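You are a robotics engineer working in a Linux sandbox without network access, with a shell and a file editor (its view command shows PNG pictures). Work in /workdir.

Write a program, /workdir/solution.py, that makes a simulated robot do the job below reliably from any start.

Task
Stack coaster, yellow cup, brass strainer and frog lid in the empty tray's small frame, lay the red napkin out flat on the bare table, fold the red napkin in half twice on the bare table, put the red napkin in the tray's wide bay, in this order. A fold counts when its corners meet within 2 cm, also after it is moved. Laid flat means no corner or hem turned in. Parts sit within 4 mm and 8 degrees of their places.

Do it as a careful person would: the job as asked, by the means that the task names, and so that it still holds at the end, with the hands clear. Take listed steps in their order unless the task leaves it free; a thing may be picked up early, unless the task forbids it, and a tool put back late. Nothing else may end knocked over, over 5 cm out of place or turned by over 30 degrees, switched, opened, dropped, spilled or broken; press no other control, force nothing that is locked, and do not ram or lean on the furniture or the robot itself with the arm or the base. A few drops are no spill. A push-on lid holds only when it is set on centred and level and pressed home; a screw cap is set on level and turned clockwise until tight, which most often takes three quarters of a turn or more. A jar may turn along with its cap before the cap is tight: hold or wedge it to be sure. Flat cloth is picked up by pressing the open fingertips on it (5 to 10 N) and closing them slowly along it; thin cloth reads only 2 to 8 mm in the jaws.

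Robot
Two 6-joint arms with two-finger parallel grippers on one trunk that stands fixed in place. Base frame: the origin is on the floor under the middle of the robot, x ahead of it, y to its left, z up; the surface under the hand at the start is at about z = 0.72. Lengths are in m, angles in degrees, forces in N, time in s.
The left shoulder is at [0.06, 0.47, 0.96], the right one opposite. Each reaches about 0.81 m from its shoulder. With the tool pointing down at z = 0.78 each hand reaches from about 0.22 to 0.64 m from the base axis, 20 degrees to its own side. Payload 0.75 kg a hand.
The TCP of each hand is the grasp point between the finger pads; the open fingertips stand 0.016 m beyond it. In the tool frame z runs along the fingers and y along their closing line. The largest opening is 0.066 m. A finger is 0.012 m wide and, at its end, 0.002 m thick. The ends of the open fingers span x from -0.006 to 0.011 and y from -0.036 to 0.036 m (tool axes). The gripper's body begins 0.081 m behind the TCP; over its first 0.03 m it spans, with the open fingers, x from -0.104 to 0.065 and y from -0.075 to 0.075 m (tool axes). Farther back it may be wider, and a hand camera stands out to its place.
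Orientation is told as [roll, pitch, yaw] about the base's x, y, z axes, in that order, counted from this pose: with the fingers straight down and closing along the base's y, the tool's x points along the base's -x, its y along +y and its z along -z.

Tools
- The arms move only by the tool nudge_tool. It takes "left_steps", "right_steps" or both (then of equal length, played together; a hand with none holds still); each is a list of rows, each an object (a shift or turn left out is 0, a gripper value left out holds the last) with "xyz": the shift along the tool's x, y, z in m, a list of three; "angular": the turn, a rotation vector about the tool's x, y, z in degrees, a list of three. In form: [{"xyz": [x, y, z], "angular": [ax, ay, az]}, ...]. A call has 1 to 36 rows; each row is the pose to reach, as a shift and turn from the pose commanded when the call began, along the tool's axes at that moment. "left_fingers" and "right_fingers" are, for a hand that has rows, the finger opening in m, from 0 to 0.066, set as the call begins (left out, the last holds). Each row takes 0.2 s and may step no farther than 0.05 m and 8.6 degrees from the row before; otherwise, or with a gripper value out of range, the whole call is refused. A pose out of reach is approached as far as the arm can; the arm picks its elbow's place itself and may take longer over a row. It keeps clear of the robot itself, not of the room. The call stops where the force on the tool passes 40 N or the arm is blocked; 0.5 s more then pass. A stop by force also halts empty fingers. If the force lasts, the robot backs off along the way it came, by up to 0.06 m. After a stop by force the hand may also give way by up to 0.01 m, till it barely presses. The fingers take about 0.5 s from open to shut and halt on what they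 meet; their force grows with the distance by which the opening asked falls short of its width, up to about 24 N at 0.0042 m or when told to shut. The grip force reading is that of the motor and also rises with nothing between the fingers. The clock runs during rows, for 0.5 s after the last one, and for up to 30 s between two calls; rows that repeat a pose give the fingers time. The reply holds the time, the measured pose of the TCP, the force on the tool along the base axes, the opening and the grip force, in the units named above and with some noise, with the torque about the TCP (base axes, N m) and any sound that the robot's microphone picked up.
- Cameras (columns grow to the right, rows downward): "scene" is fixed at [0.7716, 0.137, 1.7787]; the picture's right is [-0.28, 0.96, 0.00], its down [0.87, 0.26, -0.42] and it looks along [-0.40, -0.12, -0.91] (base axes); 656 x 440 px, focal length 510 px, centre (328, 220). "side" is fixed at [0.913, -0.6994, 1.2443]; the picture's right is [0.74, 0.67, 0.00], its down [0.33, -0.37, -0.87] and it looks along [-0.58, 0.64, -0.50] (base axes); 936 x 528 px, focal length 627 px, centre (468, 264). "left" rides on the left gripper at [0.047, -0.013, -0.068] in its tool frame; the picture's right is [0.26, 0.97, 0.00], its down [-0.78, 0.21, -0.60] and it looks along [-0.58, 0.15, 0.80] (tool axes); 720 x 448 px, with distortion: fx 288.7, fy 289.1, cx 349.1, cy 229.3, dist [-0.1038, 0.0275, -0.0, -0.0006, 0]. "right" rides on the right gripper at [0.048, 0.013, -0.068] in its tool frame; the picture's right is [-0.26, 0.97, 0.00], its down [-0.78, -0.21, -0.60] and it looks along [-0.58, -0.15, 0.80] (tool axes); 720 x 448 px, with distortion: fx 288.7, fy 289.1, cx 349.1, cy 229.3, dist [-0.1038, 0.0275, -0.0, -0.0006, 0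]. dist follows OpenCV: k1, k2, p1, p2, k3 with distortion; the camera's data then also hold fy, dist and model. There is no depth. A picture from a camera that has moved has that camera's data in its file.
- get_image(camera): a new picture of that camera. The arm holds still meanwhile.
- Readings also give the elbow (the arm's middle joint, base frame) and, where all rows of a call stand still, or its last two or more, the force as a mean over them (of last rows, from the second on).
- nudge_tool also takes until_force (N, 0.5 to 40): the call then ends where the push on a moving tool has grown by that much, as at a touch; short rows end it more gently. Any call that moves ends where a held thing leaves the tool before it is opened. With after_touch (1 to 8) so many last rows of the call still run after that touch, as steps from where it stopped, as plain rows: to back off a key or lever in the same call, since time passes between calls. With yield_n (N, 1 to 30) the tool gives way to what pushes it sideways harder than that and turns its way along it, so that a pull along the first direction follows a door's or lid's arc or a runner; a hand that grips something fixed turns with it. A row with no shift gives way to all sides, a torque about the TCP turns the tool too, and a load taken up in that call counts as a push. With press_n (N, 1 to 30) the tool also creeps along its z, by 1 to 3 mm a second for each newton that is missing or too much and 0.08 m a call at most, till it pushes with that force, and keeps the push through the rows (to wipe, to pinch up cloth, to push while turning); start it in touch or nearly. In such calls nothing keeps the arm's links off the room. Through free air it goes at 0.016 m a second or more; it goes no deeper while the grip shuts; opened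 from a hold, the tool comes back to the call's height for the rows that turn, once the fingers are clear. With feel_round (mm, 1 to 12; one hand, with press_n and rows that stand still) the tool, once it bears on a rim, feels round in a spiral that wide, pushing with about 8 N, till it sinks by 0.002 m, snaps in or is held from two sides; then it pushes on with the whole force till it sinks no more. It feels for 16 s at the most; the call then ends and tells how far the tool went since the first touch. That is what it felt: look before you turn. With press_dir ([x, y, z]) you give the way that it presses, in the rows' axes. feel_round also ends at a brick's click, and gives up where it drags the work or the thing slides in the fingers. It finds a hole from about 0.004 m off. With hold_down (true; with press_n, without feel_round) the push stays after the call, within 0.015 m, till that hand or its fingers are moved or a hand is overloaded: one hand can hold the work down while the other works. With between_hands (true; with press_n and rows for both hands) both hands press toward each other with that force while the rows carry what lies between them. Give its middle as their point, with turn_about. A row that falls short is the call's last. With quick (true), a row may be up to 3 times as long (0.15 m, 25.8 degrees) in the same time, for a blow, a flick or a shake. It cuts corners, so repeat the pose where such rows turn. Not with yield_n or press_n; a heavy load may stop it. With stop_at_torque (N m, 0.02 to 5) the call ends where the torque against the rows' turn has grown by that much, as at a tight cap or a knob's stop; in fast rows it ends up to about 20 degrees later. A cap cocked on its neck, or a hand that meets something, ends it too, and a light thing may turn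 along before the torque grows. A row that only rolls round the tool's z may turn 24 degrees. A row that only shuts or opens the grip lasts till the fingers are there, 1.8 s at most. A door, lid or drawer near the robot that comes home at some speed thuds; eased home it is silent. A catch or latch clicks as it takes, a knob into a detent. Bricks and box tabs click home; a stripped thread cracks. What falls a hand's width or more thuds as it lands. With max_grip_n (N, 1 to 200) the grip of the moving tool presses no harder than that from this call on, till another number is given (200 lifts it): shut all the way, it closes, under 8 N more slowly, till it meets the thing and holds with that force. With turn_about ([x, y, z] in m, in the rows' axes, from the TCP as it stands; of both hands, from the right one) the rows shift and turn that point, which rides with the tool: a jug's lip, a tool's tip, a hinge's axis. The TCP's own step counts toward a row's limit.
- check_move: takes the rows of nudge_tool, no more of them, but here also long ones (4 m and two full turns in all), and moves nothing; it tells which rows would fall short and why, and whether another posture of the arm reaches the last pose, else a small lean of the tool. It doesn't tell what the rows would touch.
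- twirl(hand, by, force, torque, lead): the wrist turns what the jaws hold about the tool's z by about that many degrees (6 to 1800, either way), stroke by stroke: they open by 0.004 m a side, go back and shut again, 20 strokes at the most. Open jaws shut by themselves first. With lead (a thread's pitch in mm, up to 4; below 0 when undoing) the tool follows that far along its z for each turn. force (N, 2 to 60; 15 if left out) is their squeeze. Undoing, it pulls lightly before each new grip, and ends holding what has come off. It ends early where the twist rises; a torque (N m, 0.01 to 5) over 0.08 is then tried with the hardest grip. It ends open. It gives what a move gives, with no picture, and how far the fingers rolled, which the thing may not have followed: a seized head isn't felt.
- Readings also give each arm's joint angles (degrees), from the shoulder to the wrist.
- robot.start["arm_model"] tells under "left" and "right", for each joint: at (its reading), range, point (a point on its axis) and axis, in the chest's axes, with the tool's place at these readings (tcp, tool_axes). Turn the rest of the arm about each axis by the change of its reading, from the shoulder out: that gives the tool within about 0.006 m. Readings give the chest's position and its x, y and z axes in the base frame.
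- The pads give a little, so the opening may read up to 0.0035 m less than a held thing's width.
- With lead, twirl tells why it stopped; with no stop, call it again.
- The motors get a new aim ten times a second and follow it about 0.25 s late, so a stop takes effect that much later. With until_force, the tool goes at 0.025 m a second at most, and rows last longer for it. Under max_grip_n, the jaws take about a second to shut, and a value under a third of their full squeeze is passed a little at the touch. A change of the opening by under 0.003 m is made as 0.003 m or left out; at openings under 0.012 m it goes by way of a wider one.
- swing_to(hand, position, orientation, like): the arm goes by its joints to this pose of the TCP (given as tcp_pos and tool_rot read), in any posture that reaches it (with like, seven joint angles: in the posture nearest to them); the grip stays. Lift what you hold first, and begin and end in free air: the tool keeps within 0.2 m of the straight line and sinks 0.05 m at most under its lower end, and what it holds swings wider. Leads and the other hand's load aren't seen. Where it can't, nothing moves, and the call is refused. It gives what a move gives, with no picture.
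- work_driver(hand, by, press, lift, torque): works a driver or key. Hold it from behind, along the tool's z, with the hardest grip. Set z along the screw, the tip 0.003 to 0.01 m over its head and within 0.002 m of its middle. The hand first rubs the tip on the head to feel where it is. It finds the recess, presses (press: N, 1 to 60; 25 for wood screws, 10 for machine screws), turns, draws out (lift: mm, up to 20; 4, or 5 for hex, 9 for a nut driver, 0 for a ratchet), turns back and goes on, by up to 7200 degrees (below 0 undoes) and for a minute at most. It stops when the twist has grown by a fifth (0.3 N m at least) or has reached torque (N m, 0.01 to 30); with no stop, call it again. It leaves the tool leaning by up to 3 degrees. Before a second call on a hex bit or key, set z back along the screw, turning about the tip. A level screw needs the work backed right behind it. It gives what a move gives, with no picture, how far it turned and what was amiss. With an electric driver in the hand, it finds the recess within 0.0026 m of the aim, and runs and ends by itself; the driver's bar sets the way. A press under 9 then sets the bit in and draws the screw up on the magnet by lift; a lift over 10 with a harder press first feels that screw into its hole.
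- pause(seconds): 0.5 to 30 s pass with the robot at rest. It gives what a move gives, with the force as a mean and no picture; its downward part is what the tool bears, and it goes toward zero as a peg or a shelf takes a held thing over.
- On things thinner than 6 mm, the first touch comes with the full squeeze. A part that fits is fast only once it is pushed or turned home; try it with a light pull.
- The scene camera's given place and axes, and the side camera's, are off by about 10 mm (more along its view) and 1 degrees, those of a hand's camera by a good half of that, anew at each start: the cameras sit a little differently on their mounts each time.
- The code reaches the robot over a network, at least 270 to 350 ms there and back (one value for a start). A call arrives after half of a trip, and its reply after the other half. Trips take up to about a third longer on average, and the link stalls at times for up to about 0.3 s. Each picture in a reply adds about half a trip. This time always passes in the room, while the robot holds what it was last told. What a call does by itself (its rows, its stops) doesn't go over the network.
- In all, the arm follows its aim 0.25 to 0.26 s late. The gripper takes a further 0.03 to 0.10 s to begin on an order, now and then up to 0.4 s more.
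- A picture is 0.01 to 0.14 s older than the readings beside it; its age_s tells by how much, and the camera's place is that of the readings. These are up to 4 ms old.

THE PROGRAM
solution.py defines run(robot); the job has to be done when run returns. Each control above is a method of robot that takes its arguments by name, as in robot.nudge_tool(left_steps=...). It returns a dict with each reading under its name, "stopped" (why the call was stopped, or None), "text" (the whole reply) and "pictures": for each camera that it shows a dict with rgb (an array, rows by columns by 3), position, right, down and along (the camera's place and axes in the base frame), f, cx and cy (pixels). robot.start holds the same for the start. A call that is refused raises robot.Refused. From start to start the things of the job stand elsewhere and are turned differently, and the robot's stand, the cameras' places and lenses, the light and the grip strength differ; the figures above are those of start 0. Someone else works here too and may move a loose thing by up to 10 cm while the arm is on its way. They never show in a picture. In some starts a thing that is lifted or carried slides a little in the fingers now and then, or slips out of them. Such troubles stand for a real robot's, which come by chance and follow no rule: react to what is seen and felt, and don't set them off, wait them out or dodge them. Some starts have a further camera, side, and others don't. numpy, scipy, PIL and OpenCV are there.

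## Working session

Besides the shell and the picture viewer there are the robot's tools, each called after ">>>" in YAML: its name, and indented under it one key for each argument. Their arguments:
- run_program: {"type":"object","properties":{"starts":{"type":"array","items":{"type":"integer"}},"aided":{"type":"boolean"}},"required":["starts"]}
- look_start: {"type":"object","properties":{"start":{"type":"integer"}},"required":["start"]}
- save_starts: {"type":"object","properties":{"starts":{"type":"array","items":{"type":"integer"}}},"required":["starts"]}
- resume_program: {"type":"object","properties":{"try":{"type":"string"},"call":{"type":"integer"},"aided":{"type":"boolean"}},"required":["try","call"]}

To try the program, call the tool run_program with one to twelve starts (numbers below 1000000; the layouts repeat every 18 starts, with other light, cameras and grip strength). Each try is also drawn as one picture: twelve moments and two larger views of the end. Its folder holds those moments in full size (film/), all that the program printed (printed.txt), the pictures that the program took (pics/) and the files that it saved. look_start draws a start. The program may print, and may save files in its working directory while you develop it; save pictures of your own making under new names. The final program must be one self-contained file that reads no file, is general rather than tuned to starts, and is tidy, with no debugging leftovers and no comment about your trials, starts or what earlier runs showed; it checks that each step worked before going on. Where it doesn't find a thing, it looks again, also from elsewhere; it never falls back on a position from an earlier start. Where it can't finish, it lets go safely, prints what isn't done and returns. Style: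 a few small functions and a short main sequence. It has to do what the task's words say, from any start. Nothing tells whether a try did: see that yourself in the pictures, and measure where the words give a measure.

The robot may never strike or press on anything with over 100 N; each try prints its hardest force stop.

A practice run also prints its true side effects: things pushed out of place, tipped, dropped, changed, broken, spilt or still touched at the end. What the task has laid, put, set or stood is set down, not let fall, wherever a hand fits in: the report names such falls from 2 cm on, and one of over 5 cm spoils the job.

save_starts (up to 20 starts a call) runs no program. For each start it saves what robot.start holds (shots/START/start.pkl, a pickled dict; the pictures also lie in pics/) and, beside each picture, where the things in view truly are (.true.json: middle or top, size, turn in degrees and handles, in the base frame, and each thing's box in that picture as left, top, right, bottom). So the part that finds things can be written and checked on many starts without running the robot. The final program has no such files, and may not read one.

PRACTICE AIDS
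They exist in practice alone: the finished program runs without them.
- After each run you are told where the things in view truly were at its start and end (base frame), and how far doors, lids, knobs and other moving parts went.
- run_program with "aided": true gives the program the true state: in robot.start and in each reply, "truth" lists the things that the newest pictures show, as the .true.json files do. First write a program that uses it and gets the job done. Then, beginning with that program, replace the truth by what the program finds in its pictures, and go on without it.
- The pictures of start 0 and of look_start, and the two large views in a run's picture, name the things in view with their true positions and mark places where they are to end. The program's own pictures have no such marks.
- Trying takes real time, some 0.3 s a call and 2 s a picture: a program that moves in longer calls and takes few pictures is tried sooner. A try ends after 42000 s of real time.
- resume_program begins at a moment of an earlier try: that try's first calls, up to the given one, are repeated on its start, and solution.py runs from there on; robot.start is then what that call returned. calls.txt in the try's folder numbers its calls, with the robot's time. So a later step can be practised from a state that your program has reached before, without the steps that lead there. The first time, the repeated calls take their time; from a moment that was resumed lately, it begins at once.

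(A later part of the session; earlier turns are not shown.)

```bash
cd /workdir; cat src/h_fold.py src/h_turn.py src/i_main.py
```

```text
# ---------------------------------------------------------------- folding the napkin
# For each fold the hands pinch both ends of the middle line and lift the napkin by it. Then they draw it
# toward the robot and down, so that the two hanging halves come to lie on each other.
P = {}

RIDGE = (0.001, 20, 6, 3)    # how readily hands yield that hold such a line
# Stations of the two draws: distance from the end, height, and tilt of the hands.
FIRST_DRAW = [(.21, .15, 10), (.21, .125, 10), (.16, .095, 10), (.11, .08, 15), (.055, .055, 25), (0, .02, 35)]

# Where a hand pinches: between which corners, how far toward the second one and how far in from the rim;
# the lean that it likes; and by how much the cloth that it draws in from the two sides may differ.
Pinch = namedtuple("Pinch", "corners bias inset lean slack")


def radial(arm, point, line):
    """The heading along a line that points away from the arm's shoulder."""
    outward = heading(point - arm.shoulder)
    return outward + wrap(line - outward, 180)


def side_axes(corners, pinch):
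    """The directions along the side that is to be pinched, and out of the cloth there."""
    first, second = corners[list(pinch.corners)]
    along = unit(second - first)
    return along, np.cross(along, UP) * np.sign(np.cross(along, UP) @ (first - corners.mean(0)))


def side_ends(outlines, corners, pinch):
    """Both ends of the side that is to be pinched, each in the outline for its corner; None where hidden."""
    along, out = side_axes(corners, pinch)
    return [outlines[k].farthest(corners[k], way * along + .3 * out) for k, way in zip(pinch.corners, (-1, 1))]


def corner_outlines(rig, corners, line):
    """The napkin's outline at each corner, as the hand on that side sees it from above."""
    outlines = {}
    for pair in ((0, 1), (3, 2)):
        rig.travel({arm: aimed(at_height(corners[k], 0), radial(arm, corners.mean(0), line), 0, .09)
                    for arm, k in zip(rig.arms, pair)}, over=.07, grip=.06)
        for arm, k in zip(rig.arms, pair):
            outlines[k] = Outline(rig.look(arm), .6 * corners[k] + .4 * corners.mean(0), .14)
    return outlines


def side_middle(outlines, corners, pinch):
    """The point that is to be pinched, or None if the rim is not where it was."""
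    (along, out), ends = side_axes(corners, pinch), side_ends(outlines, corners, pinch)
    if any(end is None for end in ends):
        return None
    middle = np.mean(ends, 0) + along * pinch.bias
    rim = np.vstack([outlines[k].rim[outlines[k].real] for k in pinch.corners]) - middle
    rim = rim[(np.abs(rim @ along) < .03) & (np.abs(rim @ out) < .035)]
    DBG('ends', *pinch.corners, ends, middle, along, out, rim)
    return at_height(middle + out * (np.median(rim @ out) - pinch.inset), .002) if len(rim) > 30 else None


def edge_pose(point, yaw, lean):
    """A hand with the lowest part of its fingertips on a point."""
    return hand_pose(point, yaw, lean) @ frame(position=[-.0025 - .0085 * np.clip(lean / 8, -1, 1), 0, 0])


def line_grips(rig, points, pinches, width):
    """Both hands' poses on two points: in reach, clear of each other and leaning about as they would like."""
    leans, line = np.arange(-50, 51, 5), heading(points[0] - points[1])
    picks = np.indices((len(leans), len(leans))).reshape(2, -1)
    poses = {arm: np.array([edge_pose(point, radial(arm, np.mean(points, 0), line), lean) for lean in leans])[pick]
             for arm, point, pick in zip(rig.arms, points, picks)}
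    strain = rig.room.strain(poses, {arm: width for arm in rig.arms}, rig.arms).max(1)
    best = np.argmin(((leans[picks].T - [pinch.lean for pinch in pinches]) ** 2).sum(1) / 1e6 + strain)
    DBG('grips', leans[picks[:, best]], strain[best], points)
    return {arm: poses[arm][best] for arm in poses} if strain[best] < Room.MARGIN else None


def bear_down(rig, shifts, force, grip=None):
    """Presses the hands on the table while their fingertips swing along it, about the point where the arm gives."""
    swings = {arm: np.r_[shift[:2], 0, np.cross(shift, UP) / .28] for arm, shift in shifts.items()}
    down = -unit(sum(arm.pose[2, :3] for arm in shifts))
    rig.send({arm: [arm.row(nudged(arm.sent, swing * share)) for share in (.5, 1, 1)] for arm, swing in swings.items()},
             grip, {"press_n": force, "press_dir": down.tolist()})


def land(rig, arm, goal, force):
    """Presses the open fingertips on the cloth, again and again until they are centred on the goal."""
    aim, inward = goal, unit((arm.shoulder - goal[:3, 3]) * [1, 1, 0])
    for attempt in range(4):
        for height in (.05, .03)[not attempt:]:
            rig.move(lifted({arm: aim}, height))
        rig.move({arm: aim}, speed=0.04, free=False)
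        bear_down(rig, {arm: inward * force * P.get('k', .0007)}, force)
        miss = (arm.tip - goal[:3, 3]) * [1, 1, 0]
        DBG('land', arm, goal)
        if abs(miss @ goal[:3, 1]) < .0015 and norm(miss) < .004:
            break
        aim = shifted(aim, -miss)


def iron(rig, arm, goal):
    """Presses the cloth flat between the places where the fingers are to pinch it."""
    for width in (.026, .004):
        rig.move(lifted({arm: goal}, .025), grip=width)
        rig.move({arm: goal}, speed=0.04, free=False)
        rig.press(arm, 10, 3)
        rig.move(lifted({arm: goal}, .04))


def pinch_line(rig, goals, width, force, ironed):
    """Shuts both hands on the cloth at once, so that one ridge rises between them."""
    rig.travel(lifted(goals, .04), over=.06, give=RIDGE, grip=width, max_grip_n=200)
    for arm in ironed:
        iron(rig, arm, goals[arm])
        rig.move(lifted({arm: goals[arm]}, .04), grip=width)
    DBG('before', goals, width)
    for arm in sorted(goals, key=lambda arm: goals[arm][0, 3]):
        land(rig, arm, goals[arm], force)
    DBG('stage', goals, width)
    for narrower in np.arange(width - .008, .015, -.0079):
        bear_down(rig, {arm: (goals[arm][:3, 3] - arm.tip) * P.get('gain', .8) for arm in goals}, force, narrower)
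        DBG('stage', goals, width)
    rig.stay(rig.arms, grip=0)


def uneven(rig, before, goals, pinches, width):
    """The hands that hold no cloth, or have not drawn it in alike from both sides."""
    corners, view, arms = before.corners(), rig.look(), []
    after = [Outline(view, corner, .07) for corner in corners]
    for arm, pinch in zip(rig.arms, pinches):
        along, drift = side_axes(corners, pinch)[0], arm.tip - goals[arm][:3, 3]
        ends = zip(side_ends([before] * 4, corners, pinch), side_ends(after, corners, pinch), (1, -1))
        drawn = [way * (now_ - then - drift) @ along for then, now_, way in ends if then is not None and now_ is not None]
        DBG('drawn', arm, drawn)
        even = drawn and np.ptp(drawn) < pinch.slack and abs(np.mean(drawn) + .004 - width / 2) < .0065
        arms += [] if even and has_cloth(arm) else [arm]
    return arms


def pinch_middle(rig, pinches, width, force, ironed=()):
    """Pinches the napkin's middle line; lets go and begins again while the pinch is uneven."""
    for attempt in range(4):
        outline = overview(rig)
        corners = outline.corners()
        outlines = corner_outlines(rig, corners, heading(side_axes(corners, pinches[0])[1]))
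        points = [side_middle(outlines, corners, pinch) for pinch in pinches]
        goals = all(point is not None for point in points) and line_grips(rig, points, pinches, width + .008)
        if goals:
            pinch_line(rig, goals, width, force, ironed)
            ironed = uneven(rig, outline, goals, pinches, width)
            if not ironed or (attempt == 3 and has_cloth(*rig.arms)):
                return True
            bear_down(rig, {arm: 0 * UP for arm in rig.arms}, force, width)
            let_go(rig, rig.arms, width)
    return False


def carried(held, place, yaw, tilt):
    """The hands that hold a line, moved so that it lies at a place across a heading, and tilted toward that."""
    left, right = (pose[:3, 3] for pose in held.values())
    motion = level(place, yaw) @ np.linalg.inv(level(at_height((left + right) / 2, 0), heading(left - right) - 90))
    return {arm: tilted(motion @ pose, yaw, tilt) for arm, pose in held.items()}


def draw_stations(held, end, way):
    return [carried(held, end + [ahead, 0, height], 0, tilt) for ahead, height, tilt in way]


def easiest_end(rig, held, way, ends):
    """Of these ends of a draw, each with a cost, the one for which the hands have to turn aside least."""
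    def cost(option):
        stations = fill(draw_stations(held, option[1], way), 0.04, 12)
        eased, strain = rig.ease(stations, RIDGE)
        twist = max(norm(gap(planned[arm], poses[arm])[1][::2]) for planned, poses in zip(stations, eased) for arm in held)
        return option[0] + 15 * strain + .2 * twist

    return min(ends, key=cost)[1]


def draw_down(rig, way, ends, pull=0.0):
    """Lifts the pinched line, pulls it taut, draws the napkin down toward the robot and lets go."""
    line = rig.left.tip - rig.right.tip
    held = {arm: shifted(arm.pose, unit(line) * pull * side) for arm, side in zip(rig.arms, (1, -1))}
    (ahead, height, tilt), yaw, end = way[0], wrap(heading(line) - 90), easiest_end(rig, held, way, ends)
    first, last = at_height(rig.right.tip + line / 2, height), end + [ahead, 0, height]
    rig.steer(lifted(held, .03), give=RIDGE, speed=0.08)
    rig.steer(lifted(held, height - .005), give=RIDGE, speed=0.08)
    rig.steer(*[carried(held, first + (last - first) * share ** 2, yaw * (1 - share), tilt * share)
                for share in (.25, .5, .75, 1)], give=RIDGE, speed=0.1)
    DBG('over', end)
    rig.steer(*draw_stations(held, end, way[1:]), give=RIDGE, speed=0.06)
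    DBG('down', end)
    rig.stay(rig.arms, grip=.025)
    rig.steer({arm: shifted(arm.pose, [-.012, 0, .03]) for arm in rig.arms}, speed=0.05)
    rig.steer(lifted(now(rig.arms), .05), give=FREE)


def draw_ends(room):
    """Points where the draw can end, each with its distance from the best place, which leaves a gap to the dish."""
    x = max(room.edge + .016, .33)
    low, high = lane(room, x, SIDE / 2 + .012)
    return [(abs(aside - max(.045, low + .07)) + ahead, at_height([x + ahead, aside], 0))
            for aside in np.linspace(max(low, -.1), max(min(high, .12), low), 13) for ahead in (0, .02)]


def fold_once(rig):
    """Folds the flat napkin in half, to one side of the robot's middle."""
    if not pinch_middle(rig, [Pinch(corners, P.get('b1', -.002), .012, 15, .009) for corners in ((0, 3), (1, 2))], .04, 8):
        return False
    draw_down(rig, FIRST_DRAW, draw_ends(rig.room), .007)
    return overview(rig).fills(.283, .143, .018)


# ---------------------------------------------------------------- the second fold, and stowing
# One hand lifts an end of the folded napkin a little by its crease. The other one passes a finger under the raised
# hem and along it to the open corner. So it takes all layers there by their faces, flat and in line.

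# Stations of that finger: distance into the cloth, share of the hem, height and roll; and height of the crease.
SLIDE = [(-.025, 1, .03, 1, .05), (-.008, 1, .014, 1, .05), (.024, 1, .004, 1, .05), (.025, .45, .003, .5, .048),
         (.025, 0, .003, 0, .025)]
# Stations of the end that is turned over: distance from the other end, height, and share of the turn.
ARC = [(.21, .11, .3), (.175, .13, .42), (.139, .138, .5), (.09, .133, .61), (.057, .117, .69), (.03, .092, .78),
       (.012, .055, .89), (.005, .028, 1)]


class End:
    """The right (side 1) or left end of the folded napkin. Its axes run into the cloth, to the crease and up."""

    def __init__(self, corner, yaw, side, opposite=None):
        self.corner, self.yaw, self.side, self.opposite = at_height(corner, 0), yaw, side, opposite
        self.axes = np.array([toward(yaw), toward(yaw + 90 * side), UP])

    def at(self, *offset):
        return self.corner + np.array(offset) @ self.axes

    def sight(self, view):
        """Puts the open corner where a picture shows it. False if it does not."""
        corner = Outline(view, self.corner, .08, .006).squared(self.corner, -self.axes[:2])
        DBG('sight', self, corner)
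        self.corner = self.corner if corner is None else corner
        return corner is not None

    def crease_hand(self, tip, share):
        """The hand that holds the crease, after a share of the turn."""
        return tilted(hand_pose(tip, self.yaw + 190 + 135 * share), self.yaw - 125, 32)

    def corner_hand(self, tip, tilt, lean, roll=0):
        """The hand that holds the open corner, tilted into the cloth, leaning and rolled away from the crease."""
        return tilted(hand_pose(tip, self.yaw - (90 + roll) * self.side, lean), self.yaw, tilt)


def standing(pose, width, point):
    """The tilted hand, opened to a width, with the middle of its lower fingertip just over a point."""
    edge = apply(pose, [[x, -np.sign(pose[2, 1]) * (width / 2 + .002), 0] for x in (-.006, .011)])
    return shifted(pose, point - np.r_[edge.mean(0)[:2], edge[:, 2].min()])


def pinch_crease(rig, arm, end, guess, along, depth):
    """Presses one fingertip on the table beside the crease's end, and shuts the hand as that wedges under it."""
    rig.travel({arm: aimed(guess, end.yaw + 180, 20, .09)}, grip=.045, max_grip_n=200)
    crease = Outline(rig.look(arm), guess, .07, .006).squared(guess, end.axes[:2] * [[-1], [1]])
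    if crease is None:
        return False
    DBG('crease', end, crease)
    goal = cheapest(rig, arm, [(abs(lean - 20) - 3 * tilt, standing(tilted(hand_pose(crease, end.yaw + 180, lean), end.yaw - 90 * end.side, tilt),
                                                          .045, crease + [along, .008, .002] @ end.axes))
                               for lean in range(5, 46, 5) for tilt in range(15, 41, 5)], .045)
    rig.steer({arm: shifted(goal, UP * .03)})
    rig.lower({arm: goal}, hover=.012, within=.003)
    rig.move({arm: shifted(goal, -end.axes[1] * depth)}, speed=0.04, free=False)
    for width in (.045, .027, .016, 0):
        rig.press(arm, P.get('fm', 5), 3, grip=width)
    end.ear = (arm.tip - crease) @ end.axes[0]
    DBG('pinched', end, arm)
    return has_cloth(arm)


def take_corner(rig, arm, lifter, end):
    """Raises the pinched crease, slides a finger in under it and on to the open corner, and shuts the hand there."""
    def raised(height):
        return {lifter: shifted(pinch, [0, -height ** 2 / .22, height] @ end.axes)}

    def slide(tilt, lean, roll):
        run = (lifter.tip - end.corner) @ end.axes[1] - .028
        return [{arm: standing(end.corner_hand(end.corner, tilt, lean * end.side, roll * rolled), OPEN,
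                               end.at(into, .02 + run * share, height))} | raised(crease)
                for into, share, height, rolled, crease in SLIDE]

    pinch = lifter.pose
    rig.steer(raised(.03), raised(.05), speed=0.05)
    if not (end.sight(rig.look(arm)) and has_cloth(lifter)):
        rig.steer(raised(.015), speed=0.05)
        return False
    way = min((slide(*angles) for angles in product((57, 53, 49, 45), (15, 5, -5, -15), (0, 15, 30))),
              key=lambda way: max(rig.strain(way), .002))
    for part in (way[:2], way[2:3], way[3:]):
        rig.steer(*part, give=(.001, 5, 10, 10), speed=0.05)
        DBG('slide', end, arm)
    finger = arm.pose[:3, 1] * -np.sign(arm.pose[2, 1]) * arm.width / 2
    end.bite, end.span = end.axes @ (arm.tip + finger - end.corner), (pinch[:3, 3] - arm.tip) @ end.axes[1]
    rig.steer({arm: shifted(arm.pose, .6 * finger)}, give=FREE, grip=0, speed=0.03)
    return has_cloth(arm, lifter)


def slip_off(rig, arm):
    """Opens the hand a little and draws it back along its fingers."""
    rig.stay([arm], grip=.024)
    rig.steer({arm: arm.pose @ frame(position=-UP * .05)}, give=FREE, speed=0.06)


def take_end(rig, side, along, depth, thickness):
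    """Takes an end of the folded napkin in both hands, anew while layers are missing. Returns the end, or None."""
    lifter, taker = rig.arms[::side]
    for least in (thickness, thickness, 0):
        corners = overview(rig).corners()
        crease, corner, opposite = corners[[1, 2, 3] if side > 0 else [0, 3, 2]]
        end = End(corner, heading(side * np.array([1, -1, -1, 1]) @ corners), side, opposite)
        DBG('end', end)
        rig.travel({taker: end.corner_hand(end.at(-.03, -.01, .085), 30, 0)}, grip=OPEN, max_grip_n=200)
        taken = pinch_crease(rig, lifter, end, crease, along, depth) and take_corner(rig, taker, lifter, end)
        DBG('taken', end, taken)
        if taken and taker.width > least:
            return end
        for arm in (taker, lifter):
            slip_off(rig, arm)
    return None


def turn_over(rig, end):
    """Draws the strip along by its held end, turns that over like a page and lays it on the other end."""
    def hands(short, height, share):
        hem, ear = far.at(-short, end.bite[1] + P.get('dv', 0), height), [np.cos(np.pi * share), 0, -np.sin(np.pi * share)] @ far.axes
        return {rig.left: far.crease_hand(hem + far.axes[1] * (end.span + P.get('span', -.008)) + ear * end.ear - far.axes[0] * .008 * share, share),
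                rig.right: far.corner_hand(hem + ear * end.bite[0], 60 - 50 * share, 10)}

    x, y, _ = end.opposite
    far = End([x, min(max(lane(rig.room, x - SIDE / 2, .01)[0] + SIDE / 2, .01 + (x - .47) / 2), y)], 90, 1)
    rig.steer(hands(min(far.corner[1] - rig.right.tip[1] + .03, .24), .05, .12), hands(*ARC[0]), give=(.002, 15, 20, 15), speed=0.07)
    for way in (ARC[1:5], ARC[5:7], ARC[7:]):
        lower = End(far.corner, -90, -1)
        lower.sight(rig.look(rig.right))
        far.corner = lower.corner
        rig.steer(*[hands(*station) for station in way], give=(.002, 15, 20, 15), speed=0.06)
        DBG('far', far)
    slip_off(rig, rig.left)
    smooth_off(rig, rig.right, far.axes[0])


def smooth_off(rig, arm, way):
    """Lets go of a corner that stands up between the fingers, and wipes it down along a way."""
    DBG('off', arm)
    rig.stay([arm], grip=P.get('op', .018))
    DBG('off', arm)
    rig.steer({arm: shifted(arm.pose, way * P.get('wipe', .04) + UP * .004)}, give=(.002, 15, 20, 15), speed=0.04)
    DBG('off', arm)
    rig.steer(lifted(now([arm]), .07), give=FREE)


def fold_again(rig):
    """Folds the strip in half."""
    end = take_end(rig, 1, P.get('along2', .025), P.get('deep2', .008), .00175)
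    if not end:
        return False
    turn_over(rig, end)
    return overview(rig).fills(.145, .14, .018)


def fold_napkin(rig):
    """Lays the napkin out and folds it twice; begins anew if a fold does not come out."""
    for attempt in range(P.get('tries', 3)):
        lay_out(rig)
        if fold_once(rig) and fold_again(rig):
            return
        let_go(rig, rig.arms)
    raise Trouble("the corners do not meet")


def make_room(rig):
    """Draws the folded napkin away from the stack with two fingertips, if a hand would not fit between them."""
    arm, corners = rig.right, overview(rig).corners()
    by = corners[[0, 3], 1].mean() - TRAY.place[1] + .3
    if by > .015:
        touch = {arm: hand_pose(at_height(corners[1:3].mean(0) + [0, .025, 0], .008), 90)}
        rig.travel(lifted(touch, .03), grip=OPEN)
        rig.move(touch, speed=0.04, free=False)
        rig.press(arm, 3, 3)
        rig.move({arm: shifted(arm.pose, [0, -by - .01, 0])}, speed=0.04, **arm.pressing(3))
        rig.steer(lifted(now([arm]), .05), give=FREE)


def stow(rig):
    """Lifts the folded napkin by its open corner and lays it down along the diagonal of the tray's wide bay."""
    def hand(back, height, yaw, lean):
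        return {rig.left: TRAY.pose @ hand_pose(P.get('tip', [.032, -.006, 0]) + toward(135) * back + UP * height, yaw, lean)}

    make_room(rig)
    end = take_end(rig, -1, P.get('along3', .04), P.get('deep3', .015), .0026)
    if not end:
        raise Trouble("cannot pick up the folded napkin")
    slip_off(rig, rig.right)
    park(rig, [rig.right])
    rig.steer(*[{rig.left: tilted(hand_pose(end.at(along, along, height), end.yaw + turn_, lean), end.yaw - 45, tilt)}
                for along, height, turn_, lean, tilt in ((.035, .07, 60, 5, 40), (.06, .13, 45, 20, 15), (.1, .2, 45, 30, 0))], speed=0.08)
    DBG('carry', 'up')
    rig.travel(hand(.17, .3, -135, 30), over=.3, give=HELD, speed=0.12)
    for way in P.get('bay', [[(.19, .2, -135, 30)], [(.185, .16, -135, 30), (.15, .135, -135, 30), (.09, .1, -125, 25)], [(.035, .055, -110, 20), (0, .028, -100, 15)]]):
        rig.steer(*[hand(*station) for station in way], give=(.002, 15, 20, 15), speed=0.07)
        DBG('carry', 'lay')
    smooth_off(rig, rig.left, toward(TRAY.yaw - 15))
    if not overview(rig).fills(.145, .14, .02):
        raise Trouble("the napkin has come unfolded")


def DBG(*a):
    pass


# ---------------------------------------------------------------- the job

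def withdraw(rig):
    """Sets down whatever the hands still hold, and takes them clear."""
    for arm in rig.arms:
        if .0006 < arm.width < .059:
            floor = rig.room.top_near(arm.tip, .03) + .003
            rig.move({arm: shifted(arm.pose, UP * min(0, floor - arm.tip[2]))}, speed=0.04, free=False, until_force=10)
            rig.stay([arm], grip=OPEN)
            rig.move(lifted(now([arm]), .06), speed=0.06)
    park(rig)


def run(robot):
    rig = Rig(robot)
    steps = {"find the things": survey,
             **{f"stack the {part.name}": partial(stack, part=part) for part in PARTS},
             "lay out and fold the napkin": fold_napkin,
             "put the napkin in the tray": stow}
    try:
        for name in list(steps):
            steps[name](rig)
            del steps[name]
    except Trouble as trouble:
        print(f"Not done: {'; '.join(steps)}. Reason: {trouble}.")
        with suppress(Trouble):
            withdraw(rig)
```

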